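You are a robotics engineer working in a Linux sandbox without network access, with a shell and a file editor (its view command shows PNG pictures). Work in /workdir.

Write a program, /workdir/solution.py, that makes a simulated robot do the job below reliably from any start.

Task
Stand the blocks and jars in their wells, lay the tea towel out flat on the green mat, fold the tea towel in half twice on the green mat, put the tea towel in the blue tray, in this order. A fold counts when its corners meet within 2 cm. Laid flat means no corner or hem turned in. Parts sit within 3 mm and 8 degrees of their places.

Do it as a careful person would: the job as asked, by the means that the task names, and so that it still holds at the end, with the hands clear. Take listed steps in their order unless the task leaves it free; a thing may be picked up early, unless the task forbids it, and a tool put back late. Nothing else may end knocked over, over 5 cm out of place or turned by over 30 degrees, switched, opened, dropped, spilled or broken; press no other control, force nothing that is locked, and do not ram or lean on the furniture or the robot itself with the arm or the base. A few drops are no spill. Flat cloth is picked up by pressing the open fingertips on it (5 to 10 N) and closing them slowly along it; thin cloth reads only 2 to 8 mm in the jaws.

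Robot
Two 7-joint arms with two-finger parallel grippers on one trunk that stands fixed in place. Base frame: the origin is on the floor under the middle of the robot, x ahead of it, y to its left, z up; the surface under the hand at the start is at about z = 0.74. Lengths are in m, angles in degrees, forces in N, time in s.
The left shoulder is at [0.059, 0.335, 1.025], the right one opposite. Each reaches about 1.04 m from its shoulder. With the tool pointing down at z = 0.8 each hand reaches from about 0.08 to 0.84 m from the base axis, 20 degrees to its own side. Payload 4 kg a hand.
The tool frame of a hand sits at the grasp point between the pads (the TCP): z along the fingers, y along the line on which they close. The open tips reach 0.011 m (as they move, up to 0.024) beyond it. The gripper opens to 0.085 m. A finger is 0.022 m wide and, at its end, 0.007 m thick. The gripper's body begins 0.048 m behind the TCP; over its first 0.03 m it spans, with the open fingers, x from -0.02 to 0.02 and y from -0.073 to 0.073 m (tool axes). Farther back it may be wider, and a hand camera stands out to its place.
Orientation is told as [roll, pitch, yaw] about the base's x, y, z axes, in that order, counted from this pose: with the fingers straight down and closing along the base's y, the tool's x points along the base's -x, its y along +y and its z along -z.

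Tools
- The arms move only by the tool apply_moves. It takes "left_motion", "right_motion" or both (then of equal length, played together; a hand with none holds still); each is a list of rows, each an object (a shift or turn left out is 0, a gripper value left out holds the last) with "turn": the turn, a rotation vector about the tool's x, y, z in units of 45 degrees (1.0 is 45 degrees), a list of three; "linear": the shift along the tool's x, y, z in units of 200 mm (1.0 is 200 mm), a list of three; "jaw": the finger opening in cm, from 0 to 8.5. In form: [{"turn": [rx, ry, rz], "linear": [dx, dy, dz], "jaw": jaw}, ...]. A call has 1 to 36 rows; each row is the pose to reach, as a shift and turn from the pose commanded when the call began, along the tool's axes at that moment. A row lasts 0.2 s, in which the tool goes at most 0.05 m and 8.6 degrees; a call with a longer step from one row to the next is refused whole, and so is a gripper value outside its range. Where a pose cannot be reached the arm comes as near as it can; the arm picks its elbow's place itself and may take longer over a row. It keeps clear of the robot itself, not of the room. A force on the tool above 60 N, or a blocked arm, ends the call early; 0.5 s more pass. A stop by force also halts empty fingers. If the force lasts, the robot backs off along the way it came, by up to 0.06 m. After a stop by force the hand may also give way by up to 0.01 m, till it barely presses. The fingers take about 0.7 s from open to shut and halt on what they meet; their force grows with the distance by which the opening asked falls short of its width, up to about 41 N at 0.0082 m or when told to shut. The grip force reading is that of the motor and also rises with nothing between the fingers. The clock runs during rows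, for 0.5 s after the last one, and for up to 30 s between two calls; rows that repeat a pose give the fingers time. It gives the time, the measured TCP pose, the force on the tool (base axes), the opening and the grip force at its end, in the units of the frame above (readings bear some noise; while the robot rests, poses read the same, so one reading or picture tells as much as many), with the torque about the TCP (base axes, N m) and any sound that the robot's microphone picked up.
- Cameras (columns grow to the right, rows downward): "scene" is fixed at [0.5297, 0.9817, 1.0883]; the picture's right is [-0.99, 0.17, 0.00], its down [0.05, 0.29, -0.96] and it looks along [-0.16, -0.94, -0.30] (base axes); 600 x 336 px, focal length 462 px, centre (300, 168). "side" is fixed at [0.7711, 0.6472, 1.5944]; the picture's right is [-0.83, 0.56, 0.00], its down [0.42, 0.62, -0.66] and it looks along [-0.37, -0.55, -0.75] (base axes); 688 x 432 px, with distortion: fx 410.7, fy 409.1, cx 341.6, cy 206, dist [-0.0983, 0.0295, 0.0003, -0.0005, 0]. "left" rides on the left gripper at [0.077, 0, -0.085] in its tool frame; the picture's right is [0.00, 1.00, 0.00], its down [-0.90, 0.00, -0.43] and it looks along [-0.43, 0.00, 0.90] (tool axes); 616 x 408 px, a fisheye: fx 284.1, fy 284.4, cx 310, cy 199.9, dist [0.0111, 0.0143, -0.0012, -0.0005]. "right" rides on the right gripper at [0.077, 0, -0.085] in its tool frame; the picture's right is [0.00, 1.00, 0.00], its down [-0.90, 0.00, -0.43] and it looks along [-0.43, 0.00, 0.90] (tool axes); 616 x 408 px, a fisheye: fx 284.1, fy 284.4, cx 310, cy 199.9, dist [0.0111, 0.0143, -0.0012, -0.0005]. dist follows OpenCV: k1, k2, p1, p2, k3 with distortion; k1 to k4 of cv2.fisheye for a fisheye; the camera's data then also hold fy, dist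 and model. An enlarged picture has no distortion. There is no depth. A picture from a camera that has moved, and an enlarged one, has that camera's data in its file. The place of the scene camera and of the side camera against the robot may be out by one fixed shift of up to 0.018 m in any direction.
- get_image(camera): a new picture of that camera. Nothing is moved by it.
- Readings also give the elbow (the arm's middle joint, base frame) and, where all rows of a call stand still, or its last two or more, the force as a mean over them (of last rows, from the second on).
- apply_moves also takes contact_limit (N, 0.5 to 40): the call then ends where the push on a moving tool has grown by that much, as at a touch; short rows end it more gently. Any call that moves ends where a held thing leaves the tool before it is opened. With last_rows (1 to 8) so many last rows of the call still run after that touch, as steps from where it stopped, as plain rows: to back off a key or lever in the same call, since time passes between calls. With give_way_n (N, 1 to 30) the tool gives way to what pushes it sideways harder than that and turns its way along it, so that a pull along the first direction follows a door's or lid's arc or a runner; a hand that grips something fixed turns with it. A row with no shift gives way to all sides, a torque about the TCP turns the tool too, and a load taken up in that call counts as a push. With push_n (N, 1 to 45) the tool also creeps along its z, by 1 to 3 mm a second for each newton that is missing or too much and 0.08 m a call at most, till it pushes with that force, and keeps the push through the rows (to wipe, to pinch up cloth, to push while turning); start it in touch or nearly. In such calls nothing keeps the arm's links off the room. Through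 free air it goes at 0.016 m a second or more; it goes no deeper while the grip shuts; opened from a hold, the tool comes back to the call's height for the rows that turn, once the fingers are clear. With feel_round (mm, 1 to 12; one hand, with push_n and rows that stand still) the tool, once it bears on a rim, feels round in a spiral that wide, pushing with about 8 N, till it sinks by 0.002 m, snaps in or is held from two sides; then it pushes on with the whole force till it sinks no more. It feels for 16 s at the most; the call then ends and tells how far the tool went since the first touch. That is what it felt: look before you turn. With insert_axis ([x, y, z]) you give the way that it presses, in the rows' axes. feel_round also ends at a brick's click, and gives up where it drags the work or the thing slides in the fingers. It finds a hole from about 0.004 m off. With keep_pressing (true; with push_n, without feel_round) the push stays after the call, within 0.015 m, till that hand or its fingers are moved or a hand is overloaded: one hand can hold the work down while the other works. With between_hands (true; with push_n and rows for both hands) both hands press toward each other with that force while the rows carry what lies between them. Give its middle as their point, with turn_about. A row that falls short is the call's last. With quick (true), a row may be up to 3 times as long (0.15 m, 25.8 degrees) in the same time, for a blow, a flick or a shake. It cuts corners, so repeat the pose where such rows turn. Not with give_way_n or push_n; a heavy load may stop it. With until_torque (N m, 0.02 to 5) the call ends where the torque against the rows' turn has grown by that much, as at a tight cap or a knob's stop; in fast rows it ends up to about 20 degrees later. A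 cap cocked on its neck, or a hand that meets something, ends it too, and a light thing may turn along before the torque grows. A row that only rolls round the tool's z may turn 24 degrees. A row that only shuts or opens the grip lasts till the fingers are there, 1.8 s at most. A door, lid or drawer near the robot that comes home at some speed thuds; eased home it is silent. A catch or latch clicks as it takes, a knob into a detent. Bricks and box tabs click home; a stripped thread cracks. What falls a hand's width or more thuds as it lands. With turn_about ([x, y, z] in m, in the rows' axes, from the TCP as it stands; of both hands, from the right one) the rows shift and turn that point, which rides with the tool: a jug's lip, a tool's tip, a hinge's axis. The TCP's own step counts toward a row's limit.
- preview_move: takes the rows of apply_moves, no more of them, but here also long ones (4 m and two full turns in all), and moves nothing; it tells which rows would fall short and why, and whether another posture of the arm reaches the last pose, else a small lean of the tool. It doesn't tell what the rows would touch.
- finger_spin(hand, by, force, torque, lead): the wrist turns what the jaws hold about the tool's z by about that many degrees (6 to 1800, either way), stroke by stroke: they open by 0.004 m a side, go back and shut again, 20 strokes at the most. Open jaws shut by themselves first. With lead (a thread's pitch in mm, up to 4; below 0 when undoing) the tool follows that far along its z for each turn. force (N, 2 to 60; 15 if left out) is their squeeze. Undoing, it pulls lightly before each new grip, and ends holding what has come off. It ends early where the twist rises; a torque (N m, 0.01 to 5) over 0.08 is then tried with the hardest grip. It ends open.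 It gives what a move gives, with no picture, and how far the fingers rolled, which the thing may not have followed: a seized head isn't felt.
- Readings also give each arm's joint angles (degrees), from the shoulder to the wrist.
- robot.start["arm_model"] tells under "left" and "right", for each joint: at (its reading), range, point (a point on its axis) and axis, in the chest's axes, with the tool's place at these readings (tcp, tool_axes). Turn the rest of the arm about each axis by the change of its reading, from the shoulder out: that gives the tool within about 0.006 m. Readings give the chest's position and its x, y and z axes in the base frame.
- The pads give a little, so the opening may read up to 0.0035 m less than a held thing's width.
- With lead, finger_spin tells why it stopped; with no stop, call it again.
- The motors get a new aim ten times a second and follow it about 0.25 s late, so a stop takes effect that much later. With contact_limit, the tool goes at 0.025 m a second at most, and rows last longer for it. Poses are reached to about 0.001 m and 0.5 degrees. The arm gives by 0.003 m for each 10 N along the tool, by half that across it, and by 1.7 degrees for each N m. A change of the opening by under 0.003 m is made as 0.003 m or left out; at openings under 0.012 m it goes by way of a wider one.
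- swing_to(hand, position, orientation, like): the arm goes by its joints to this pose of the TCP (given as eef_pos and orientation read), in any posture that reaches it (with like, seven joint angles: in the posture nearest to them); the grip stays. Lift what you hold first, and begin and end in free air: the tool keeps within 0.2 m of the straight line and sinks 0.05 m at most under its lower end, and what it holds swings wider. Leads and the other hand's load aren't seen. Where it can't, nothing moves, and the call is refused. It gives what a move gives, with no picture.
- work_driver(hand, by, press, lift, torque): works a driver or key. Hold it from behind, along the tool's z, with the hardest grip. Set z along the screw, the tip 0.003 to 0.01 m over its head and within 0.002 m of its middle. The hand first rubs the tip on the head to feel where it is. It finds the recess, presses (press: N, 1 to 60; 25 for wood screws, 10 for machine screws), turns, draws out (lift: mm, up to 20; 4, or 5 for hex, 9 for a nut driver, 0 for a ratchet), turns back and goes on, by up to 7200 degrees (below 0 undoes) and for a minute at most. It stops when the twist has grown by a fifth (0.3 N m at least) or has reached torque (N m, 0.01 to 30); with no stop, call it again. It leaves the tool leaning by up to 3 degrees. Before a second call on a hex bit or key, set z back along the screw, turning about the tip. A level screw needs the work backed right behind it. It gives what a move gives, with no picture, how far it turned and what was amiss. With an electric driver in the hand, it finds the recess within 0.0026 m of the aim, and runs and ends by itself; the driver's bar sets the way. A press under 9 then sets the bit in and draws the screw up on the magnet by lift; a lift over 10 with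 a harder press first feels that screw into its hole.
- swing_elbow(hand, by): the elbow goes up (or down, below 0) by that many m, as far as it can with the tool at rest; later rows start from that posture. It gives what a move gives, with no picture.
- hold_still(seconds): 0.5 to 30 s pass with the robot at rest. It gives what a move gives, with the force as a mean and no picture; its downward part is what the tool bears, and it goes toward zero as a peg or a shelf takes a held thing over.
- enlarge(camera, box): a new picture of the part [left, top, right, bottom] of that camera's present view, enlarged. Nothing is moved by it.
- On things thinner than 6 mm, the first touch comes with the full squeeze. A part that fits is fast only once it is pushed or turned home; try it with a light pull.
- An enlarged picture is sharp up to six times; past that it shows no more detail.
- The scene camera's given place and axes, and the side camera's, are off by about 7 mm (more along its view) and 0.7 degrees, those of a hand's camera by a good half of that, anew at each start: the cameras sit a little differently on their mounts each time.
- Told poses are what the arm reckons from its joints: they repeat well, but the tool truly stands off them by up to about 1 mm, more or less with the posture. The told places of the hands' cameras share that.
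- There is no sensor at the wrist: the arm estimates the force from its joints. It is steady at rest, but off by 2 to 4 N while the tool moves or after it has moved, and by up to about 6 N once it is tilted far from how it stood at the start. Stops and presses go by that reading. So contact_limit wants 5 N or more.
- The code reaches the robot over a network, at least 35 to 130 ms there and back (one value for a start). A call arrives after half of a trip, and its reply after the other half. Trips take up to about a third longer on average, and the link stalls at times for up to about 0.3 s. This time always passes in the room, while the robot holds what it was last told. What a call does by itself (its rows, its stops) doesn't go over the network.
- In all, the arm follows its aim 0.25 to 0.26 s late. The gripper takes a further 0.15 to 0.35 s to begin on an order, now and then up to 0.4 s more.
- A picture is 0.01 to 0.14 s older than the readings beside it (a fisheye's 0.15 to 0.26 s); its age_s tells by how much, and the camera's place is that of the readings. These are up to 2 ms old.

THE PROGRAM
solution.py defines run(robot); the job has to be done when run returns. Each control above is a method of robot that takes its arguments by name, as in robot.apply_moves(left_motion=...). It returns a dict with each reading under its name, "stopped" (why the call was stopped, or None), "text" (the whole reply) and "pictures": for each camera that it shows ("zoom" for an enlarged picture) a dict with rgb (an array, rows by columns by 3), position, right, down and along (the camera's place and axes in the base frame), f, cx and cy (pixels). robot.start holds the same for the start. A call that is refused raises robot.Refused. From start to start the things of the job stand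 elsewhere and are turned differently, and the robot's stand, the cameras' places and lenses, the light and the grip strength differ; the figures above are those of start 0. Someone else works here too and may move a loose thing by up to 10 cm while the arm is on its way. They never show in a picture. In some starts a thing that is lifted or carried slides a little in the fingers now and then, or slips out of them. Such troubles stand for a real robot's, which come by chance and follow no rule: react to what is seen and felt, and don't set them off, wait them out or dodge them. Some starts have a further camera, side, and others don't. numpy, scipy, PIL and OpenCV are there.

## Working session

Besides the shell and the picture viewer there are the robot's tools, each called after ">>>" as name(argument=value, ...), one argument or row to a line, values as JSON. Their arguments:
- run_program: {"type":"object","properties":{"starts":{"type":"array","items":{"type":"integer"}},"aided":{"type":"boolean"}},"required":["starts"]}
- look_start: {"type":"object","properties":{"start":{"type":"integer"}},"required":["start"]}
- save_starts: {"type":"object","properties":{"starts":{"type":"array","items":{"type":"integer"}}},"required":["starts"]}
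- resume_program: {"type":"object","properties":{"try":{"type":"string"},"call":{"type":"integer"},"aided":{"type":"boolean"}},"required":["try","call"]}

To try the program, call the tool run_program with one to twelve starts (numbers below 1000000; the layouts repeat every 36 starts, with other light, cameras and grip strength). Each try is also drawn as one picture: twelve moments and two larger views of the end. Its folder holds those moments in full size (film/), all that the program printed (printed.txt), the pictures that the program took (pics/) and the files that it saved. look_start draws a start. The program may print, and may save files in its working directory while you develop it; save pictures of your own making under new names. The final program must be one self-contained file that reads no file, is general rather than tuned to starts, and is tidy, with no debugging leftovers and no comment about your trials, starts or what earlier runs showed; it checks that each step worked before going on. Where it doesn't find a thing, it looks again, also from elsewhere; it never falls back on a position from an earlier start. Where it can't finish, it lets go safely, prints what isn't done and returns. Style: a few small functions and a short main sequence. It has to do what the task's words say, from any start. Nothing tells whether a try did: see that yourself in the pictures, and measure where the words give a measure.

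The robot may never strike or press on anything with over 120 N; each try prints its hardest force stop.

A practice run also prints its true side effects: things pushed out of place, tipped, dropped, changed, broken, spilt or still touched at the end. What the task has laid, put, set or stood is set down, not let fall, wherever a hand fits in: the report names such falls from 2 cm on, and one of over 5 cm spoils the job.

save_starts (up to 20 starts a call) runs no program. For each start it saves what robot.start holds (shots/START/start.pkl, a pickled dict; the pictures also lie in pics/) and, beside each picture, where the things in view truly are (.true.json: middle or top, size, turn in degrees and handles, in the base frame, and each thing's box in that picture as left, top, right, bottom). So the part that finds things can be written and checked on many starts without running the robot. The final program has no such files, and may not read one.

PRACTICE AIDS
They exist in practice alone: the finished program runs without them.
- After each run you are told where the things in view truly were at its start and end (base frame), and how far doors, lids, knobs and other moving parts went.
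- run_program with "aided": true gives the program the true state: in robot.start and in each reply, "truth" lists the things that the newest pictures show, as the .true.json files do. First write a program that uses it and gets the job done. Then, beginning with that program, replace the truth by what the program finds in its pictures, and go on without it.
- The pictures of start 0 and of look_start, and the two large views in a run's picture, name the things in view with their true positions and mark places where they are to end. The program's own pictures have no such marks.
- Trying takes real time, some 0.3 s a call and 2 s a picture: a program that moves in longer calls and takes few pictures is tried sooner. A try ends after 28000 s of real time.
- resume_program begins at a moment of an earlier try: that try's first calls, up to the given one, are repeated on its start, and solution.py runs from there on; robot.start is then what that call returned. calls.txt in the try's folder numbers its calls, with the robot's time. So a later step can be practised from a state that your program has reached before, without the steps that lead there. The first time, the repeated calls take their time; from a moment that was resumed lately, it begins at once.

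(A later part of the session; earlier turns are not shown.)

```bash
cd /workdir && cat src/seeing.py
```

```text
# ---------------------------------------------------------------- seeing the parts

RUBBER, BASE_HEIGHT, HEAD_HEIGHT, HEAD_RADIUS = 0.0028, 0.015, 0.032, 0.008
KNOB = ((0.0063, 0.017), (0.0063, 0.0225), (0.008, 0.0265), (0.008, 0.032), (0.008, 0.037), (0.0072, 0.039), (0.005, 0.04))
JAR_RADIUS, LID_HEIGHT, JAR_HEIGHT = 0.012, 0.0325, 0.042
HOLDER_SIZE, HOLDER_TOP, WELL_DEPTH, PLAY = np.array([0.15, 0.16]), 0.767, 0.011, 0.0008
BOARD_SIZE, BOARD_TOP, BOARD_OFFSET = np.array([0.345, 0.19]), 0.749, np.array([-0.085, 0.0])


def regular(sides, inradius):
    """A regular polygon with one side square to -x, counter-clockwise."""
    angles = 180 + (np.arange(sides) + 0.5) * 360 / sides
    return direction(angles).T * inradius / np.cos(np.pi / sides)


def oblong(length, width):
    return regular(4, 0.5) * [length, width]


def wall_normals(polygon):
    return -np.array([left_of(unit(b - a)) for a, b in zip(polygon, np.roll(polygon, -1, axis=0))])


def prism(polygon, bottom, top):
    """The faces of an upright prism, each as its outward normal and its offset."""
    walls = [(*normal, 0, normal @ corner) for normal, corner in zip(wall_normals(polygon), polygon)]
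    return np.array(walls + [(0, 0, 1, top), (0, 0, -1, -bottom)])


def rim_edges(polygon, z, facing, spacing=0.004):
    """Samples along a level polygon: point, tangent and the normals of the two faces that meet there."""
    for a, b in zip(polygon, np.roll(polygon, -1, axis=0)):
        count, along = max(1, round(np.linalg.norm(b - a) / spacing)), unit(b - a)
        wall = at(-left_of(along), 0)
        for share in (np.arange(count) + 0.5) / count:
            yield at(a + (b - a) * share, z), at(along, 0), wall, facing * UP if facing else wall


def corner_edges(polygon, heights):
    for before, corner, after in zip(np.roll(polygon, 1, axis=0), polygon, np.roll(polygon, -1, axis=0)):
        for z in heights:
            yield at(corner, z), UP, at(-left_of(unit(corner - before)), 0), at(-left_of(unit(after - corner)), 0)


def turned_surface(profile):
    """Samples of a surface of revolution. They have no tangent and count where they are seen edge-on."""
    for a, b in zip(np.array(profile), np.array(profile[1:])):
        (radius, z), (outward, upward) = (a + b) / 2, -left_of(unit(b - a))
        for radial in direction(np.arange(0, 360, 20)).T:
            yield at(radius * radial, z), np.zeros(3), at(outward * radial, upward), at(outward * radial, upward)


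class Model:
    """A thing in its own frame: the prisms that it fills, and samples of the edges that it shows."""

    def __init__(self, solids, *edges):
        self.solids, self.samples = solids, np.array([edge for group in edges for edge in group])
        self.points, self.tangents, self.normals = self.samples[:, 0], self.samples[:, 1], self.samples[:, 2:]
        self.smooth = ~self.tangents.any(1)

    def above(self, height):
        return Model(self.solids, self.samples[self.points[:, 2] > height])

    def sighted(self, view, turns, places):
        """For many poses at once, the samples that the view shows: pose, sample, pixel and the edge's normal."""
        rays = np.einsum("mji,mj->mi", turns, view.origin - places)[:, None] - self.points
        facing = np.einsum("mni,nki->mnk", rays, self.normals).max(2) / np.linalg.norm(rays[:, :1], axis=2)
        pose, index = np.nonzero(np.where(self.smooth, np.abs(facing) < 0.17, facing > 0.05))
        across = np.where(self.smooth[index, None], self.normals[index, 0], np.cross(self.tangents[index], rays[pose, index]))
        pixels = view.project(np.einsum("kij,kj->ki", turns[pose], self.points[index]) + places[pose])
        normals = np.einsum("kij,kj->ki", turns[pose], across) @ view.axes[:, :2]
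        shown = sample(view.clear, pixels) > 0.5
        normals /= 1e-12 + np.linalg.norm(normals, axis=1, keepdims=True)
        return pose[shown], index[shown], pixels[shown], normals[shown]

    def support(self, views, turns, places, blur):
        """How well, from 0 to 1, the views' edges bear out each of many poses, give or take `blur` metres."""
        total, count = np.zeros(len(places)), np.full(len(places), 10.0)
        for view in views:
            pose, _, pixels, normals = self.sighted(view, turns, places)
            edges = view.edges(max(0.6, round(blur * view.pixels_at(places[0]) * 2) / 2))
            total += np.bincount(pose, (sample(edges, pixels) * doubled(normals)).sum(1), len(places))
            count += np.bincount(pose, minlength=len(places))
        return total / count

    def matches(self, view, axes, place, reach):
        """Samples with the picture's strongest edge within `reach` pixels across: point, pixel, normal, weight."""
        _, index, pixels, normals = self.sighted(view, axes[None], place[None])
        steps = np.linspace(-reach, reach, 21)
        slopes = sample(view.slopes, pixels[:, None] + steps[:, None] * normals[:, None]).reshape(-1, 21, 2, 3)
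        strength = np.linalg.norm(np.einsum("nsdc,nd->nsc", slopes, normals), axis=2)
        peaks = (strength[:, 1:-1] >= strength[:, :-2]) & (strength[:, 1:-1] > strength[:, 2:])
        best = 1 + np.argmax(peaks * np.sqrt(strength[:, 1:-1]) * (1 - 0.6 * (steps[1:-1] / reach) ** 2), axis=1)
        rows = np.arange(len(best))
        before, top, after = (strength[rows, best + k] for k in (-1, 0, 1))
        offset = steps[best] + reach / 20 * np.clip((after - before) / np.maximum(2 * top - before - after, 1e-9), -1, 1)
        weight = peaks.any(1) * top ** 2 / (EDGE_FLOOR ** 2 + (slopes[rows, best] ** 2).sum((1, 2)))
        return self.points[index], pixels + offset[:, None] * normals, normals, weight

    def misfits(self, views, axes, place, reach):
        """A function that gives, for a pose near this one, the distances in pixels to the matching edges."""
        found = [self.matches(view, axes, place, reach * view.pixels_at(place)) for view in views]
        return lambda axes, place: np.concatenate([
            weight * softened(((view.project(points @ axes.T + place) - pixels) * normals).sum(1), 0.2 * reach * view.pixels_at(place))
            for view, (points, pixels, normals, weight) in zip(views, found)])


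@dataclass
class Kind:
    """A kind of part: its foot, the turn after which it looks the same, and its wells in the holder's frame."""
    name: str
    foot: np.ndarray
    period: float
    wells: tuple

    def __post_init__(self):
        self.is_jar = len(self.wells) > 1
        if self.is_jar:
            self.handle_height, self.handle_width = JAR_HEIGHT - 0.009, 2 * JAR_RADIUS
            self.model = Model([prism(self.foot, 0, JAR_HEIGHT)], rim_edges(self.foot, 0, -1),
                               rim_edges(self.foot, LID_HEIGHT, 0), rim_edges(self.foot * 0.96, JAR_HEIGHT, 1),
                               turned_surface([(JAR_RADIUS, z) for z in np.linspace(0, LID_HEIGHT, 6)]))
        else:
            self.handle_height, self.handle_width = HEAD_HEIGHT, 2 * HEAD_RADIUS
            walls = corner_edges(self.foot, (0.007, 0.012)) if self.period > 30 else turned_surface(
                [(0.017, z) for z in (0.002, 0.008, BASE_HEIGHT)])
            self.model = Model([prism(self.foot, 0, BASE_HEIGHT), prism(regular(8, HEAD_RADIUS), BASE_HEIGHT, 0.04)],
                               rim_edges(self.foot, 0, -1), rim_edges(self.foot, RUBBER, 0),
                               rim_edges(self.foot, BASE_HEIGHT, 1), walls, turned_surface(KNOB))


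KINDS = (Kind("oblong block", oblong(0.042, 0.020), 180, ((-0.042, -0.052),)),
         Kind("square block", regular(4, 0.015), 90, ((-0.048, 0.0),)),
         Kind("round block", regular(16, 0.0167), 22.5, ((-0.048, 0.052),)),
         Kind("six-sided block", regular(6, 0.016), 60, ((0.002, -0.008),)),
         Kind("three-sided block", regular(3, 0.0115), 120, ((-0.0035, 0.045),)),
         Kind("ink jar", regular(12, JAR_RADIUS), 30, ((0.05, 0.03), (0.05, -0.035))))
WELLS = [(kind, well) for kind in KINDS for well in kind.wells]


def well_rim(kind, well):
    both = wall_normals(kind.foot) + np.roll(wall_normals(kind.foot), 1, axis=0)
    return kind.foot + well + 2 * PLAY * both / (both ** 2).sum(1, keepdims=True)


def holder_model(wells):
    """The holder with these wells empty, on its board between the board's corner stops, on the table."""
    solids = [prism(oblong(*HOLDER_SIZE), -1, 0), prism(oblong(*HOLDER_SIZE + 0.018), -1, -0.01),
              prism(oblong(*BOARD_SIZE) + BOARD_OFFSET, -1, BOARD_TOP - HOLDER_TOP),
              prism(oblong(3, 3), -1, TABLE_Z - HOLDER_TOP)]
    return Model(solids, rim_edges(oblong(*HOLDER_SIZE), 0, 1, 0.008),
                 *(rim_edges(well_rim(kind, well)[::-1], 0, 1) for kind, well in wells))


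@dataclass
class Thing:
    """A part, or the holder, as it stands: `place` is the middle of a part's foot or of the holder's top."""
    model: Model
    axes: np.ndarray
    place: np.ndarray
    kind: Kind = None

    @property
    def tilt(self):
        return np.degrees(np.arccos(np.clip(self.axes[2, 2], -1, 1)))

    @property
    def middle(self):
        return self.point(0.015 * UP)

    def point(self, local):
        return self.place + np.asarray(local) @ self.axes.T

    def local(self, points):
        return (points - self.place) @ self.axes

    def gap_to(self, points):
        """About how far the points lie outside it."""
        local = self.local(points)
        return np.min([(local @ faces[:, :3].T - faces[:, 3]).max(-1) for faces in self.model.solids], axis=0)

    def score(self, views):
        return self.model.support(views, self.axes[None], self.place[None], 0.0003)[0]

    def changes(self, amounts, frame):
        """Axes and places after shifts and turns along the frame's axes; the turns are about a block's head."""
        axes, pivot = turn(amounts[..., 3:] @ frame.T) @ self.axes, UP * HEAD_HEIGHT * (self.kind is not None)
        return axes, self.point(pivot) + amounts[..., :3] @ frame.T - axes @ pivot

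    def searched(self, views, leeway, frame=np.eye(3)):
        """The pose, within about the leeway of three shifts and three turns, that the views bear out best."""
        random, best = np.random.default_rng(0), np.zeros((1, 6))
        for spread, blur in ((1.0, 0.0015), (0.5, 0.001), (0.25, 0.0006)):
            trials = np.vstack([best, best[random.integers(len(best), size=300)] + random.normal(size=(300, 6)) * spread])
            scores = self.model.support(views, *self.changes(trials * leeway, frame), blur)
            best = trials[np.argsort(0.005 * (trials ** 2).sum(1) - scores)[:8]]
        return Thing(self.model, *self.changes(best[0] * leeway, frame), self.kind)

    def fitted(self, views, leeway, frame=np.eye(3), reaches=(0.003, 0.002, 0.001, 0.001)):
        """The pose nearby, within the leeway of three shifts and three turns, at which the edges fit the views best."""
        leeway, change = np.array(leeway), np.zeros(6)
        for reach in reaches:
            misfits = self.model.misfits(views, *self.changes(change, frame), reach)
            change = least_squares(lambda change: np.concatenate([misfits(*self.changes(change, frame)), change / leeway]),
                                   change, x_scale=np.minimum(leeway, [0.001] * 3 + [0.05] * 3), max_nfev=8).x
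        return Thing(self.model, *self.changes(change, frame), self.kind)


LOOSE = (0.004, 0.004, 0.004, 0.3, 0.3, 0.3)
SNUG = (0.001, 0.001, 0.0005, 0.01, 0.01, 0.03)
SLIDING = (0.004, 0.004, 0.00002, 0.0002, 0.0002, 0.3)


def holder_in(view, middle):
    """The holder, found by its reddish top and the pattern of its wells, or None."""
    top = TopView(view, middle, (0.6, 0.6), HOLDER_TOP)
    red, blue = tints(cv2.GaussianBlur(top.rgb, (0, 0), 1.5))
    labels, _ = ndimage.label(opened((red > 0.65) & (red < 1.1) & (red + blue > 0.55), 5))
    options = []
    for patch in (labels == label for label in 1 + np.flatnonzero(np.bincount(labels.ravel())[1:] > 5000)):
        middle, size, angle = cv2.minAreaRect(np.float32(top.place(outline(patch)) * 1000))
        options += [Thing(holder_model(WELLS), about_z(angle + quarter), at(np.array(middle) / 1000, HOLDER_TOP))
                    .searched([view], (0.006, 0.006, 0, 0, 0, 0.04)).fitted([view], SLIDING)
                    for quarter in range(0, 360, 90) if max(size) < 230]
    holder = max(options, key=lambda option: option.score([view]), default=None)
    return holder if holder and holder.score([view]) > 0.3 else None


def peaks_in(values, grid, apart, count):
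    """The grid points of the highest values that lie some way apart."""
    values, grid = values.ravel().copy(), grid.reshape(-1, 3)
    for _ in range(count):
        best = grid[np.argmax(values)]
        yield best, values.max()
        values[np.linalg.norm(grid - best, axis=1) < apart] = -np.inf


def is_orange(rgb):
    red, blue = tints(rgb)
    return red - blue > 1.2


def seeds(views, middle, size):
    """Likely places of the blocks' heads, which look round from all sides, and of the jars' orange bodies."""
    sides = [np.arange(-side / 2, side / 2, 0.002) for side in size]
    grid = np.stack(np.meshgrid(*sides, np.arange(0.007, 0.064, 0.004)), -1) + at(middle, TABLE_Z)
    roundness, colour, count = np.zeros((3,) + grid.shape[:-1])
    for view in views:
        pixels, radius = view.project(grid), HEAD_RADIUS * view.pixels_at(grid)
        shown, radii = sample(view.clear, pixels), np.geomspace(*np.percentile(radius, [2, 98]), 5)
        nearest = np.abs(radius[..., None] - radii).argmin(-1)
        for i, ring in enumerate(radii):
            roundness += shown * (nearest == i) * sample(view.rings(ring), pixels)
        colour += shown * sample(cv2.GaussianBlur(np.float32(is_orange(view.rgb)), (0, 0), 0.7 * radii[2]), pixels)
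        count += shown
    count = np.maximum(count, 0.7 * len(views))
    many = round(40 * size[0])
    return list(peaks_in(roundness / count, grid, 0.015, many)), list(peaks_in(colour / count, grid, 0.03, many // 3))


def trial_turns(period):
    """Turns that cover the ways in which a part with this period may stand or lie."""
    leans = [tilt * direction(way) for tilt in (0, 12, 24, 36, 50, 65, 78, 90, 102)
             for way in np.linspace(0, 360, max(1, round(28 * np.sin(np.radians(tilt)))), endpoint=False)]
    spins = np.array([about_z(spin) for spin in (np.arange(0, period, 12) if period > 30 else [0])])
    return np.concatenate([leaning(lean) @ spins for lean in leans])


def gaps_below(points, holder):
    """How far each set of points floats over what lies beneath it; in a well it may lie lower."""
    over_wells = (np.abs(holder.local(points.mean(-2))[..., :2]) < HOLDER_SIZE / 2).all(-1)
    gaps = holder.gap_to(points).min(-1)
    return np.clip(0, gaps, gaps + WELL_DEPTH * over_wells)


def best_pose(kind, seed, views, holder):
    """The pose of a part of this kind, with its head or its body near the seed, that the views bear out best."""
    random, pivot = np.random.default_rng(0), UP * (0.016 if kind.is_jar else HEAD_HEIGHT)
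    turns = np.tile(trial_turns(kind.period), (10 if kind.is_jar else 1, 1, 1))
    middles = seed + random.normal(size=(len(turns), 3)) * 0.003 * kind.is_jar
    for spread, keep, brood in ((1.0, 12, 20), (0.6, 6, 25), (0.3, 3, 30), (0.0, 1, 1)):
        gaps = gaps_below((kind.model.points[::3] - pivot) @ turns.transpose(0, 2, 1) + middles[:, None], holder)
        if kind.is_jar and spread == 1:
            middles, gaps = middles - gaps[:, None] * UP, 0 * gaps
        near = np.argsort(np.abs(gaps))[:max(40, (np.abs(gaps) < 0.006).sum())]
        turns, middles = turns[near], middles[near]
        scores = kind.model.support(views, turns, middles - turns @ pivot, 0.0006 + 0.0009 * spread)
        best = np.repeat(np.argsort(15 * np.abs(gaps[near]) - scores)[:keep], brood)
        noise = random.normal(size=(len(best), 6)) * spread * (np.arange(len(best)) % brood > 0)[:, None]
        turns, middles = turn(0.09 * noise[:, :3]) @ turns[best], middles[best] + 0.0015 * noise[:, 3:]
    part = Thing(kind.model, turns[0], middles[0] - turns[0] @ pivot, kind)
    return (lid_end_up(part, views) if kind.is_jar else part).fitted(views, LOOSE, reaches=(0.002, 0.001))


def end_for_end(jar, height=JAR_HEIGHT):
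    return replace(jar, axes=jar.axes @ FINGERS_DOWN, place=jar.point(height * UP))


def lid_end_up(jar, views):
    """The jar, turned end for end about its own middle or its body's if the orange body and dark lid fit better so."""
    def fit(option):
        total = 0.0
        for view in views:
            sight = unit(option.local(view.origin))
            flank = at(unit(sight[:2]), 0)
            spots = [0 * UP, *(JAR_RADIUS * flank + z * UP for z in (0.004, 0.028, 0.037)), JAR_HEIGHT * UP]
            colours = sample(view.rgb, view.project(option.point(spots)))
            as_expected = np.where([True, True, True, False, False], is_orange(colours), colours.max(1) < 90)
            total += as_expected @ [max(-sight[2], 0), *[sight @ flank] * 3, max(sight[2], 0)]
        return total

    flipped = end_for_end(jar)
    lying = [end_for_end(jar, LID_HEIGHT), end_for_end(flipped, 2 * JAR_HEIGHT - LID_HEIGHT)] * int(45 < jar.tilt < 135)
    return max([jar, flipped, *lying], key=fit)


def parts_in(views, holder, middle, size, kinds, known, expected=()):
    """The parts of the given kinds (one may be listed twice) that the views show in a region, besides the known ones."""
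    heads, bodies = ([seed for seed, strength in found if strength > least
                      and all(part.gap_to(seed) > 0.004 for part in known)]
                     for found, least in zip(seeds(views, middle, size), (0.08, 0.25)))
    found = [best_pose(kind, seed, views, holder) for kind in {kind.name: kind for kind in kinds}.values()
             for seed in (bodies if kind.is_jar else heads)] + [part.fitted(views, LOOSE) for part in expected]
    parts, wanted = [], [kind.name for kind in kinds]
    for part in sorted(found, key=lambda part: -part.score(views)):
        free = all(np.linalg.norm(part.middle - other.middle) > 0.018 for other in parts + known)
        if part.kind.name in wanted and free and part.score(views) > 0.22:
            wanted.remove(part.kind.name)
            parts.append(part)
    return parts
```

```bash
cd /workdir && cat src/core.py
```

```text
"""Seat the printing blocks and ink jars, then flatten the tea towel, fold it twice and put it in the tray."""
from dataclasses import dataclass, field, replace
from itertools import product, takewhile

import cv2
import numpy as np
from scipy import ndimage
from scipy.optimize import least_squares
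from scipy.spatial.distance import pdist
from scipy.spatial.transform import Rotation

HANDS = ("left", "right")
SIDE = {"left": 1, "right": -1}
OTHER = {"left": "right", "right": "left"}
SHOULDER = {"left": np.array([0.06, 0.33, 1.025]), "right": np.array([0.06, -0.33, 1.025])}
UPPER_ARM, FOREARM, HAND_LENGTH = 0.4208, 0.3143, 0.3095
FINGERS_DOWN = np.diag([-1.0, 1.0, -1.0])
UP = np.array([0.0, 0.0, 1.0])
TABLE_Z = 0.74
FREE_Z = 0.90
WIDE = 0.085


class Trouble(Exception):
    """A step did not work out."""


# ---------------------------------------------------------------- geometry

def unit(v):
    return np.asarray(v, float) / max(np.linalg.norm(v), 1e-12)


def heading(v):
    return float(np.degrees(np.arctan2(v[1], v[0])))


def direction(degrees):
    return np.array([np.cos(np.radians(degrees)), np.sin(np.radians(degrees))])


def left_of(v):
    return np.array([-v[1], v[0]])


def at(xy, z):
    return np.array([xy[0], xy[1], z])


def wrap(angle, period=360.0):
    return (angle + period / 2) % period - period / 2


def turn(rotation_vector):
    return Rotation.from_rotvec(rotation_vector).as_matrix()


def about_z(degrees):
    return turn(UP * np.radians(degrees))


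def leaning(lean):
    """The turn that swings the downward direction toward `lean` (x, y), by its length in degrees."""
    return turn(np.radians([lean[1], -lean[0], 0.0]))


def lean_of(downward):
    return unit(downward[:2]) * np.degrees(np.arccos(np.clip(-unit(downward)[2], -1, 1)))


# ---------------------------------------------------------------- the arms

@dataclass
class Pose:
    """A tool pose. The yaw is not wrapped, so a move between two poses winds the wrist the intended way."""
    pos: np.ndarray
    yaw: float
    lean: np.ndarray = field(default_factory=lambda: np.zeros(2))
    jaw: float = None

    @property
    def axes(self):
        return leaning(self.lean) @ about_z(self.yaw) @ FINGERS_DOWN

    def moved(self, shift, **changes):
        return replace(self, pos=self.pos + shift, **changes)

    def toward(self, other, share):
        return Pose(self.pos + (other.pos - self.pos) * share, self.yaw + (other.yaw - self.yaw) * share,
                    self.lean + (other.lean - self.lean) * share, other.jaw)


def pose_from(pos, axes, near_yaw):
    lean = lean_of(axes[:, 2])
    yaw = heading((leaning(lean).T @ axes @ FINGERS_DOWN)[:, 0])
    return Pose(np.array(pos, float), near_yaw + wrap(yaw - near_yaw), lean)


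def easy_yaw(hand, pos, yaw, period=180.0, near=None):
    """Of the yaws equal to `yaw` modulo `period`, one well inside the wrist's range (the nearest to `near`)."""
    middle = heading(np.asarray(pos)[:2] - SHOULDER[hand][:2]) - 180
    options = middle + wrap(yaw - middle, period) + period * np.arange(-6, 7)
    options = options[np.abs(options - middle) <= max(150, period / 2)]
    return float(options[np.argmin(np.abs(options - (middle if near is None else near)))])


def posture(hand, pose):
    """The wrist's distance from the shoulder and rough joint angles for a pose, with the elbow up."""
    to_wrist = pose.pos - HAND_LENGTH * pose.axes[:, 2] - SHOULDER[hand]
    span, azimuth = np.linalg.norm(to_wrist), heading(to_wrist)
    shoulder_angle, wrist_angle = (np.degrees(np.arccos(np.clip((a * a + span * span - b * b) / (2 * a * span), -1, 1)))
                                   for a, b in ((UPPER_ARM, FOREARM), (FOREARM, UPPER_ARM)))
    upper_arm = np.degrees(np.arccos(to_wrist[2] / span)) - shoulder_angle
    elbow = shoulder_angle + wrist_angle
    forearm = at(direction(azimuth) * np.sin(np.radians(upper_arm + elbow)), np.cos(np.radians(upper_arm + elbow)))
    wrist = np.degrees(np.arccos(np.clip(forearm @ pose.axes[:, 2], -1, 1)))
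    return span, [-SIDE[hand] * azimuth, upper_arm, 0.0, elbow, 0.0, wrist, SIDE[hand] * (azimuth - 180 - pose.yaw)]


def arm_margin(hand, pose):
    """How far, roughly in degrees, the joints stay from their awkward ends; below 0 the pose is out of easy reach."""
    span, joints = posture(hand, pose)
    return min((0.712 - span) * 400, (span - 0.262) * 400, joints[1] - 6, 112 - joints[5])


def reachable(hand, pose, way=None):
    """The pose, with the fingers leaning as far as its reach needs: along `way`, or else in line with the shoulder."""
    way = unit((pose.pos - SHOULDER[hand])[:2] if way is None else way)
    options = (replace(pose, lean=pose.lean + way * extra) for extra in sorted(range(-50, 62), key=abs))
    return max(options, key=lambda option: min(arm_margin(hand, option), 0))


def tip_reach(opening):
    """How far the fingertips reach beyond the tool's point."""
    return 0.025 - 0.014 * (opening / WIDE) ** 2.6


def hand_boxes(pose, opening):
    """The corners of boxes round the two pads, the two fingers, the gripper's body and its camera."""
    tip, half = tip_reach(opening), opening / 2
    spans = [((-0.0115, 0.0115), (side * half, side * (half + 0.008)), (tip - 0.04, tip)) for side in (1, -1)]
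    spans += [((-0.013, 0.013), (side * half, side * (half + 0.022)), (tip - 0.07, tip - 0.022)) for side in (1, -1)]
    spans += [((-0.035, 0.035), (-0.06, 0.06), (-0.16, -0.05)), ((0.05, 0.105), (-0.03, 0.03), (-0.13, -0.07))]
    return np.array([list(product(*span)) for span in spans]) @ pose.axes.T + pose.pos


class Arms:
    """The robot with its latest readings, driven by poses in the base frame."""

    def __init__(self, robot):
        self.robot = robot
        self.reading = robot.start
        self.yaw = {hand: 0.0 for hand in HANDS}

    def pose(self, hand):
        axes = Rotation.from_euler("xyz", self.reading[hand + "_orientation"], degrees=True).as_matrix()
        return pose_from(self.reading[hand + "_eef_pos"], axes @ FINGERS_DOWN, self.yaw[hand])

    def width(self, hand):
        return self.reading[hand + "_width"]

    def force(self, hand):
        return np.array(self.reading[hand + "_ft_force"])

    def rest(self, seconds=0.5):
        self.reading = self.robot.hold_still(seconds=seconds)

    def play(self, paths, **options):
        """Runs one call of rows through the given poses; tells why it was stopped, if it was."""
        motions = {}
        for hand, path in paths.items():
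            start = self.pose(hand)
            motions[hand + "_motion"] = [self.row(start, pose) for pose in path]
        try:
            self.reading = self.robot.apply_moves(**motions, **options)
        except self.robot.Refused as refusal:
            raise Trouble(f"a move was refused ({refusal})")
        for hand, path in paths.items():
            self.yaw[hand] = min(path, key=lambda pose: np.linalg.norm(pose.axes - self.pose(hand).axes)).yaw
        return self.reading["stopped"]

    @staticmethod
    def row(start, pose):
        row = {"linear": (start.axes.T @ (pose.pos - start.pos) / 0.2).tolist(),
               "turn": (Rotation.from_matrix(start.axes.T @ pose.axes).as_rotvec() / (np.pi / 4)).tolist()}
        if pose.jaw is not None:
            row["jaw"] = float(np.clip(pose.jaw, 0, WIDE) * 100)
        return row

    def move(self, goals, step=0.045, **options):
        """Takes each hand through its poses in step with the other; tells why it was stopped, if it was."""
        legs = {hand: [self.pose(hand)] + (goal if isinstance(goal, list) else [goal]) for hand, goal in goals.items()}
        paths = {hand: [] for hand in legs}
        for i in range(1, max(map(len, legs.values()))):
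            ends = {hand: (leg[min(i, len(leg)) - 1], leg[min(i, len(leg) - 1)]) for hand, leg in legs.items()}
            count = max(self.rows_between(a, b, step) for a, b in ends.values())
            for hand, (a, b) in ends.items():
                paths[hand] += [a.toward(b, (k + 1) / count) for k in range(count)]
        total = len(next(iter(paths.values())))
        size = int(np.ceil(total / np.ceil(total / 36)))
        for first in range(0, total, size):
            part = {hand: path[first:first + size] for hand, path in paths.items()}
            stopped = self.play(part, **options)
            if stopped:
                return stopped
            if any(self.rows_between(self.pose(hand), path[-1], 0.012, 4.0) > 1 for hand, path in part.items()):
                return "fell short"
        return None

    @staticmethod
    def rows_between(a, b, step, degrees=8.2):
        angle = np.hypot(b.yaw - a.yaw, np.linalg.norm(b.lean - a.lean))
        stretch = 1 + 0.3 * np.sin(np.radians(max(np.linalg.norm(a.lean), np.linalg.norm(b.lean)) / 2))
        return max(1, int(np.ceil(np.linalg.norm(b.pos - a.pos) / step)), int(np.ceil(angle * stretch / degrees)))

    def go(self, goals, **options):
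        """A move that has to arrive."""
        stopped = self.move(goals, **options)
        if stopped == "fell short" or (stopped and "left the tool" in stopped and all(self.width(hand) > 0.03 for hand in goals)):
            last = {hand: goal[-1] if isinstance(goal, list) else goal for hand, goal in goals.items()}
            stopped = self.move(last, **options)
        if stopped:
            raise Trouble(f"the arm did not arrive ({stopped})")

    def swing(self, hand, pose):
        """Takes a hand through free air to a pose, joint by joint, and leaves its elbow up."""
        angles = Rotation.from_matrix(pose.axes @ FINGERS_DOWN).as_euler("xyz", degrees=True)
        try:
            self.reading = self.robot.swing_to(hand=hand, position=pose.pos.tolist(), orientation=angles.tolist(),
                                               like=[float(angle) for angle in posture(hand, pose)[1]])
        except self.robot.Refused:
            return self.go({hand: pose})
        self.yaw[hand] = pose.yaw
        if self.reading["stopped"]:
            raise Trouble(f"the arm did not arrive ({self.reading['stopped']})")

    def travel(self, hand, pose):
        """Takes a hand up, across in free air and down to a pose."""
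        here = self.pose(hand)
        if here.pos[2] < FREE_Z - 0.01:
            self.go({hand: reachable(hand, replace(here, pos=at(here.pos, FREE_Z)))})
        self.swing(hand, reachable(hand, replace(pose, pos=at(pose.pos, max(pose.pos[2], FREE_Z)))))
        if pose.pos[2] < FREE_Z or (pose.jaw is not None and abs(pose.jaw - self.width(hand)) > 0.003):
            self.go({hand: pose})

    def set_jaws(self, widths):
        self.play({hand: [replace(self.pose(hand), jaw=width)] * 2 for hand, width in widths.items()})
```

```bash
cd /workdir && sed -n '/def fold_again/,$p' src/towel.py; grep -n "def \|^[A-Z_]* *=" src/vision.py | cut -c1-140; sed -n '/^def park/,/^$/p;/^def set_up_eyes/,$p' src/vision.py | head -60
```

```text
    def fold_again(self, towel):
        """Takes the far edge of the once folded towel over in an arc and lays it on the near edge."""
        towel = self.lift_far_edge(towel)
        (middle, line), paths = towel.frame(), {}
        near, far = (towel.edge(middle + end * 0.13 * left_of(line), line) for end in (1, -1))
        outward = unit(near - far)
        log('skew', heading(outward) - heading(left_of(line)))
        for hand in HANDS:
            pose = self.arms.pose(hand)
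            # The upper layers creep toward the closed end when the towel is drawn along, so they start a little ahead.
            end = towel.edge(pose.pos[:2], outward) - (PINCH - VAR['over']) * outward + 0.003 * line
            lean = pose.lean - (pose.lean @ outward) * outward
            paths[hand] = [reachable(hand, Pose(at(end - back * outward, TOUCH_Z + height), pose.yaw, lean)) for back, height in ARC]
        self.arms.go(paths, step=0.015)
        self.check_hold(HANDS)
        self.lay_edge(outward)
        return self.check_fold(TWICE_FOLDED)

    def draw_toward_tray(self, stations, yaw):
        """Takes the right hand through stations along the tray, and follows the tray if that has been moved."""
        for _ in range(3):
            self.arms.go({"right": [reachable("right", Pose(at(self.tray.place(0, left), TOUCH_Z + height), yaw))
                                    for left, height in stations]}, step=0.012)
            self.check_hold(["right"])
            shift = tray_shift(self.eyes["right"].picture(self.arms.pose("right").pos, 60), self.tray)
            if np.linalg.norm(shift) < 0.012:
                return
            self.tray, stations = Frame(self.tray.middle + shift, self.tray.turn), stations[-1:]

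    def into_tray(self, towel):
        """Draws the folded towel by its closed end low over the rim into the tray; the corners trail untouched."""
        park(self.arms, "left")
        middle, line = towel.frame()
        self.pinch({"right": edge_pinch(towel.edge(middle + 0.012 * left_of(line), -line), line, -180, DEEP_PINCH)}, 15)
        dbg_x(self, 'T pinched')
        self.rise(0.05, ["right"])
        here = self.arms.pose("right")
        yaw = here.yaw + wrap(heading(self.tray.left) - heading(line))
        self.draw_toward_tray(((self.tray.local(here.pos[:2])[1] - 0.04, 0.075), (0.135, 0.075)), yaw)
        self.draw_toward_tray(((0.10, 0.055), (0.07, 0.025), (-0.08, 0.012)), yaw)
        self.arms.play({"right": [self.arms.pose("right").moved(at(-0.004 * share ** 2 * self.tray.left, 0), jaw=0.066 * share)
                                  for share in OPENING]})
        self.rise(0.06, ["right"])
        dbg_x(self, 'T off')
        self.tray = self.find_tray()
        towel = self.look("right", self.tray.middle, TRAY_FLOOR + 0.008)
        if max(map(self.gap_to_tray, towel.rim)) > 0 or not towel.is_folded_to(TWICE_FOLDED, 0.025):
            raise Trouble("the towel does not lie folded in the tray")

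    def finish(self):
        """Flattens, folds and puts away the towel, and begins again from flat if a later step goes wrong."""
        for attempts_left in range(VAR['tries'])[::-1]:
            try:
                towel = self.flatten()
                log('== FLAT')
                towel = self.fold_across(towel)
                log('== FOLD1')
                towel = self.fold_again(towel)
                log('== FOLD2')
                self.tray = self.find_tray()
                return self.into_tray(towel)
            except Trouble as trouble:
                log('TROUBLE', trouble)
                self.put_down()
                if not attempts_left:
                    raise
                print(f"Trying again: {trouble}.")
5:MAT_SIZE = np.array([0.37, 0.54])
6:MAT_COLOUR = np.array([95.0, 140.0, 116.0])
7:EDGE_FLOOR = 0.035
10:def sample(image, pixels):
18:def softened(errors, scale):
23:def tints(rgb):
29:def largest(mask):
34:def opened(mask, size):
39:def outline(mask):
44:def doubled(vectors):
53:    def __init__(self, picture, mount=np.zeros(6), gain=np.ones(3), fingers=()):
65:    def hide(self, points):
69:    def edges(self, blur):
78:    def rings(self, radius):
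88:    def pixels_at(self, points):
92:    def remount(self, mount):
96:    def project(self, points):
100:    def on_level(self, pixels, z):
106:def green_patch(view):
112:def mat_border(view):
126:def fit_mount(views, mat, doubt):
132:    def gaps(values):
138:    def misfit(values, scale):
151:    def __init__(self, view, middle, size, z=TABLE_Z + 0.002):
158:    def place(self, pixels):
161:    def read(self, image, xy):
172:    def ahead(self):
176:    def left(self):
179:    def place(self, ahead=0.0, left=0.0):
182:    def local(self, xy):
189:    def __init__(self, arms, hand):
195:    def picture(self, target, half_angle):
205:    def look(self, target, yaw, distance, half_angle, slant=12.0):
212:    def find_mat(self, spots):
229:    def calibrate(self, mat, doubt, stations):
237:PARKED = {"left": Pose(np.array([0.45, 0.55, 0.97]), -180.0), "right": Pose(np.array([0.45, -0.40, 0.97]), -180.0)}
238:STATIONS = {"left": ((0, 0, -180, 0.40), (0, -0.08, -270, 0.36), (0.13, 0.22, -270, 0.25), (0.13, 0.22, -180, 0.25),
243:def park(arms, hand):
248:def set_up_eyes(arms):
def park(arms, hand):
    if np.linalg.norm(arms.pose(hand).pos - PARKED[hand].pos) > 0.02:
        arms.travel(hand, PARKED[hand])

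def set_up_eyes(arms):
    """Both hand cameras, calibrated on the mat, and the mat."""
    eyes = {hand: Eye(arms, hand) for hand in HANDS}
    park(arms, "right")
    mat = eyes["left"].calibrate(eyes["left"].find_mat([(0.5, 0.1), (0.45, 0.4), (0.45, -0.15)]), 0.02, STATIONS["left"])
    park(arms, "left")
    eyes["right"].find_mat([mat.middle, mat.place(0, -0.1)])
    eyes["right"].calibrate(mat, 0.00002, STATIONS["right"])
    park(arms, "right")
    return eyes, mat
```

```bash
cd /workdir && cat src/dev.py | cut -c1-220; cat sm.py; cat dg.sh; ls runs/083_start218 | head -50
```

```text
# ======== dev only
import time, pickle, os, sys
def log(*a):
    with open('log.txt','a') as f: print(*[np.round(x,4).tolist() if isinstance(x,np.ndarray) else (round(x,4) if isinstance(x,float) else x) for x in a], file=f)
class Spy:
    def __init__(s, robot): s._r=robot; s.start=robot.start; s.Refused=robot.Refused; s.n=0
    def __getattr__(s, name):
        def f(**kw):
            t=time.time(); s.n+=1
            try: out=getattr(s._r,name)(**kw)
            except s.Refused as e:
                log('#',s.n,name,'REFUSED',e); raise
            extra=[l[:150] for l in out['text'].split('\n') if 'short' in l or 'sound' in l or 'felt' in l]
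            hs=[h for h in HANDS if h+'_motion' in kw or kw.get('hand')==h]
            st=' | '.join('%s %s %s F%s w%.4f g%.0f e%s'%(h[0],out[h+'_eef_pos'],out[h+'_orientation'],out[h+'_ft_force'],out[h+'_width'],out[h+'_grip_force'],np.round(out[h+'_elbow'],2).tolist()) for h in hs).replace(',
            log('#',s.n,name if name!='apply_moves' else 'mv','%.0fs'%(time.time()-t),out.get('time_s') or '',st,(out.get('stopped') or '')[:70],extra or '')
            s.last=out
            return out
        return f
def start_arms(robot):
    a=Arms(Spy(robot))
    if 'left_eef_pos' not in robot.start or robot.start['time_s']>0:
        a.rest()
        for h,s in (('left',-1),('right',1)):
            az=heading(a.pose(h).pos[:2]-SHOULDER[h][:2]); a.yaw[h]=az-180+s*(-1)*0+ (a.reading[h+'_joint angles'][6]*s)
    return a
def truth_towel(a, cam='side'):
    o=a.robot.get_image(camera=cam)
    t=[t for t in o['truth'] if t['name']=='tea towel'][0]
    log('TOWEL',t['own_corners'],t['lies_open'],t['top_z']); return np.array(t['own_corners'])
def dbg_truth(w, tag=''):
    if 'truth' not in w.arms.robot.start: return
    o=w.arms.robot.get_image(camera='side' if 'side' in w.arms.robot.start['pictures'] else 'scene')
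    for t in o.get('truth',[]):
        if t['name']=='tea towel': log('TOWEL',tag,str((np.array(t['own_corners'])*1000).round().astype(int).tolist()).replace(', ',' '),t['lies_open'],t['top_z'])
def draw_towel(t):
    im=np.clip(t.top.rgb,0,255).astype(np.uint8)[...,::-1].copy(); px=lambda p: tuple(((p-t.top.corner)*1000).round().astype(int).tolist())
    cv2.polylines(im,[((t.rim-t.top.corner)*1000).round().astype(np.int32)],True,(255,0,255),1)
    for k in t.tips:
        cv2.circle(im,px(k.place),6,(0,0,255) if k.is_corner else (255,0,0),2); cv2.line(im,px(k.place),px(k.place+0.03*k.hem),(0,255,255),1)
    for a,b in filter(None,[t.long_hem(t.tips)]): cv2.line(im,px(a.place),px(b.place),(255,255,0),1)
    return im.transpose(1,0,2)[::-1,::-1][20:-10,50:-80].copy()
def dbg_towel(w,t):
    n=w.arms.robot.n; cv2.imwrite('t%03d.jpg'%n,draw_towel(t))
    log('SEE',n,'area %.2f'%(t.area/TOWEL_LONG/TOWEL_SHORT),'tips',[round(float(k.likeness),2) for k in t.tips],'motifs',len(t.motifs),'hems',[(round(h.fault*1000),round(h.length*1000)) for h in t.spread_hems()],'cut' if
    for x in w.arms.robot.last.get('truth',[]):
        if x['name']=='tea towel':
            c=np.array(x['own_corners'])*1000; d=lambda i,j:int(np.linalg.norm(c[i]-c[j]))
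            log('TOWEL',str(c.round().astype(int).tolist()).replace(', ',' '),x['lies_open'],x['top_z'],'| 01',d(0,1),'23',d(2,3),'12',d(1,2),'30',d(3,0))
def draw_things(view,things):
    im=np.clip(view.rgb,0,255).astype(np.uint8)[...,::-1].copy(); im[view.clear<0.5]//=2
    for t in things:
        _,_,px,n=t.model.sighted(view,t.axes[None],t.place[None])
        for p,q in zip(px,n):
            d=left_of(q)*2; cv2.line(im,tuple(np.int32((p-d)*16).tolist()),tuple(np.int32((p+d)*16).tolist()),(255,0,0),1,cv2.LINE_AA,4)
    return im
def dbg_parts(w,tag,parts,views,prior=None):
    n=w.arms.robot.n; cv2.imwrite('p%03d_%s.jpg'%(n,tag),np.hstack([cv2.resize(draw_things(v,parts),(616,616)) for v in views]))
    T=[t for t in w.arms.robot.last.get('truth',[]) if 'ink' in t['name'] or t['name'].endswith('block')]
    pickle.dump(dict(views=[({k:v for k,v in x.picture.items() if k!='rgb'},) for x in views],mount=w.eye.mount,gain=w.eye.gain,tool=w.arms.pose(HAND).__dict__,width=w.arms.width(HAND),parts=[(p.kind.name,p.axes,p.place)
    if tag=='wells': return
    if not parts: log(tag,n,'nothing')
    for p in parts:
        c=p.point([-0.0057*(p.kind.period==120)*-1,0,0.021 if p.kind.is_jar else 0.02]); s='%s %d %s tilt %.0f sc %.2f'%(tag,n,p.kind.name[:5],p.tilt,p.score(views))
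        if T:
            q=min(T,key=lambda t:np.linalg.norm(t['centre']-c))
            s+=' | %s tilt %d d %s yaw %.1f'%(q['name'][:5],q['tilt'],((c-q['centre'])*1000).round(1).tolist(),wrap(heading(p.axes[:,0])-q['yaw'],30))
        if prior: A=w.arms.pose(HAND).axes; s+=' | slid %s %s'%((A.T@(p.point(UP*HEAD_HEIGHT)-prior.point(UP*HEAD_HEIGHT))*1000).round(1).tolist(),np.degrees(A.T@Rotation.from_matrix(p.axes@prior.axes.T).as_rotvec()).rou
        log(s)
def resumed(robot, r):
    import re, glob, json
    r='/workdir/runs/'+r; L=open(r+'/log.txt').read(); cals=re.findall(r'CAL (\[.*?\]) (\[.*?\])',L); b=eval(cals[0][1]); mat=Frame(np.array(b[3:5]),b[5])
    arms=start_arms(robot); robot.start['pictures']=dict(robot.start.get('pictures') or {})
    eyes={}; Z=sorted(glob.glob(r+'/pics/*zoom.png'))
    for h,(a,b),z in zip(HANDS,cals,(Z[0],Z[8])):
        o=arms.robot.get_image(camera=h); robot.start['pictures'][h]=o['pictures'][h]
        e=eyes[h]=Eye(arms,h); e.mount=np.r_[np.radians(eval(a)),eval(b)[:3]]
        d={k:np.array(v) if isinstance(v,list) else v for k,v in json.load(open(z[:-4]+'.json')).items()}; d['rgb']=cv2.imread(z)[...,::-1].copy(); v=View(d); e.gain=MAT_COLOUR/np.median(v.rgb[green_patch(v)],0)
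    if 'truth' in o: robot.start['truth']=o['truth']
    return arms,eyes,mat
RUN=int(os.path.basename(os.getcwd())[:3])
def dbg_now(self,tag):
    if 'truth' not in self.arms.robot.start: return
    for _ in range(2):
        for t in self.arms.robot.last.get('truth',[]):
            if t['name']=='tea towel': return log('NOW',tag,str((np.array(t['own_corners'])*1000).round().astype(int).tolist()).replace(', ',' '),t['top_z'],'hands',*[(self.arms.pose(h).pos*1000).round().astype(int).toli
        self.arms.robot.get_image(camera='scene')
def dbg_spots(w,view,px):
    im=np.clip(view.rgb,0,255).astype(np.uint8)[...,::-1].copy(); im[view.clear<0.5]//=2
    for p in px: cv2.circle(im,tuple(np.int32(p).tolist()),1,(255,0,255),-1)
    cv2.imwrite('b%03d.jpg'%w.arms.robot.n,im)
def dbg_side(w,tag,spot,half=0.12):
    if not VAR.get('pics'): return
    r=w.arms.robot
    if 'sc' not in r.__dict__: r.sc=r.get_image(camera='scene')['pictures']['scene']
    P=r.sc; d=np.array(spot)-P['position']; z=d@P['along']; u=P['cx']+P['f']*(d@P['right'])/z; v=P['cy']+P['f']*(d@P['down'])/z; h=half*P['f']/z
    o=r.enlarge(camera='scene',box=[int(u-h),int(v-h*0.6),int(u+h),int(v+h*0.4)])
    im=o['pictures']['zoom']['rgb'][...,::-1].copy(); cv2.putText(im,tag,(5,25),0,0.9,(255,0,255),2); cv2.imwrite('s%03d.jpg'%r.n,im)
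import sys,glob,cv2,re
from mont import mont
# usage: sm.py run cols width start:first:last ...
ims=[]
for a in sys.argv[4:]:
    s,lo,hi=a.split(':'); d=glob.glob('runs/%s_start%s'%(sys.argv[1],s))[0]
    for f in sorted(glob.glob(d+'/s[0-9]*.jpg'))[int(lo) if lo else None:int(hi) if hi else None]:
        im=cv2.imread(f); cv2.putText(im,s+' '+f[-7:-4],(5,55),0,0.9,(0,255,255),2); ims.append(im)
mont(ims,int(sys.argv[2]),'v/m.png',int(sys.argv[3]))
cd /workdir; date +%T; for d in runs/$1_*; do echo -n "${d: -3} "; grep '^==' $d/log.txt | cut -c4- | tr '\n' ' '; echo; grep -E '^REL checked|^REL T off|^shape|^gap|^TROUBLE|Trouble:|Error|FAILED|^skew' $d/log.txt | sed -e 's/ w [0-9. ]*$//' -e 's/^REL //' -e 's/\(\.[0-9]\)[0-9]*/\1/g' -e 's/\.0\b//g' -e 's/, / /g' | cut -c1-120 | awk '/^(shape|gap|skew)/{printf " %s",$0;next}{printf "\n   %s",$0}'; echo; grep '^tray shift' $d/log.txt | sed 's/tray shift//;s/\(\.[0-9]\)[0-9]*/\1/g' | tr '\n' ' '; echo; done | grep -v '^$'
calls.txt
film
film.png
log.txt
pics
printed.txt
solution.py
t033.jpg
t044.jpg
t064.jpg
t077.jpg
t093.jpg
t099.jpg
t101.jpg
t121.jpg
t130.jpg
t144.jpg
t158.jpg
t172.jpg
t192.jpg
t212.jpg
t226.jpg
t240.jpg
t260.jpg
t269.jpg
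```

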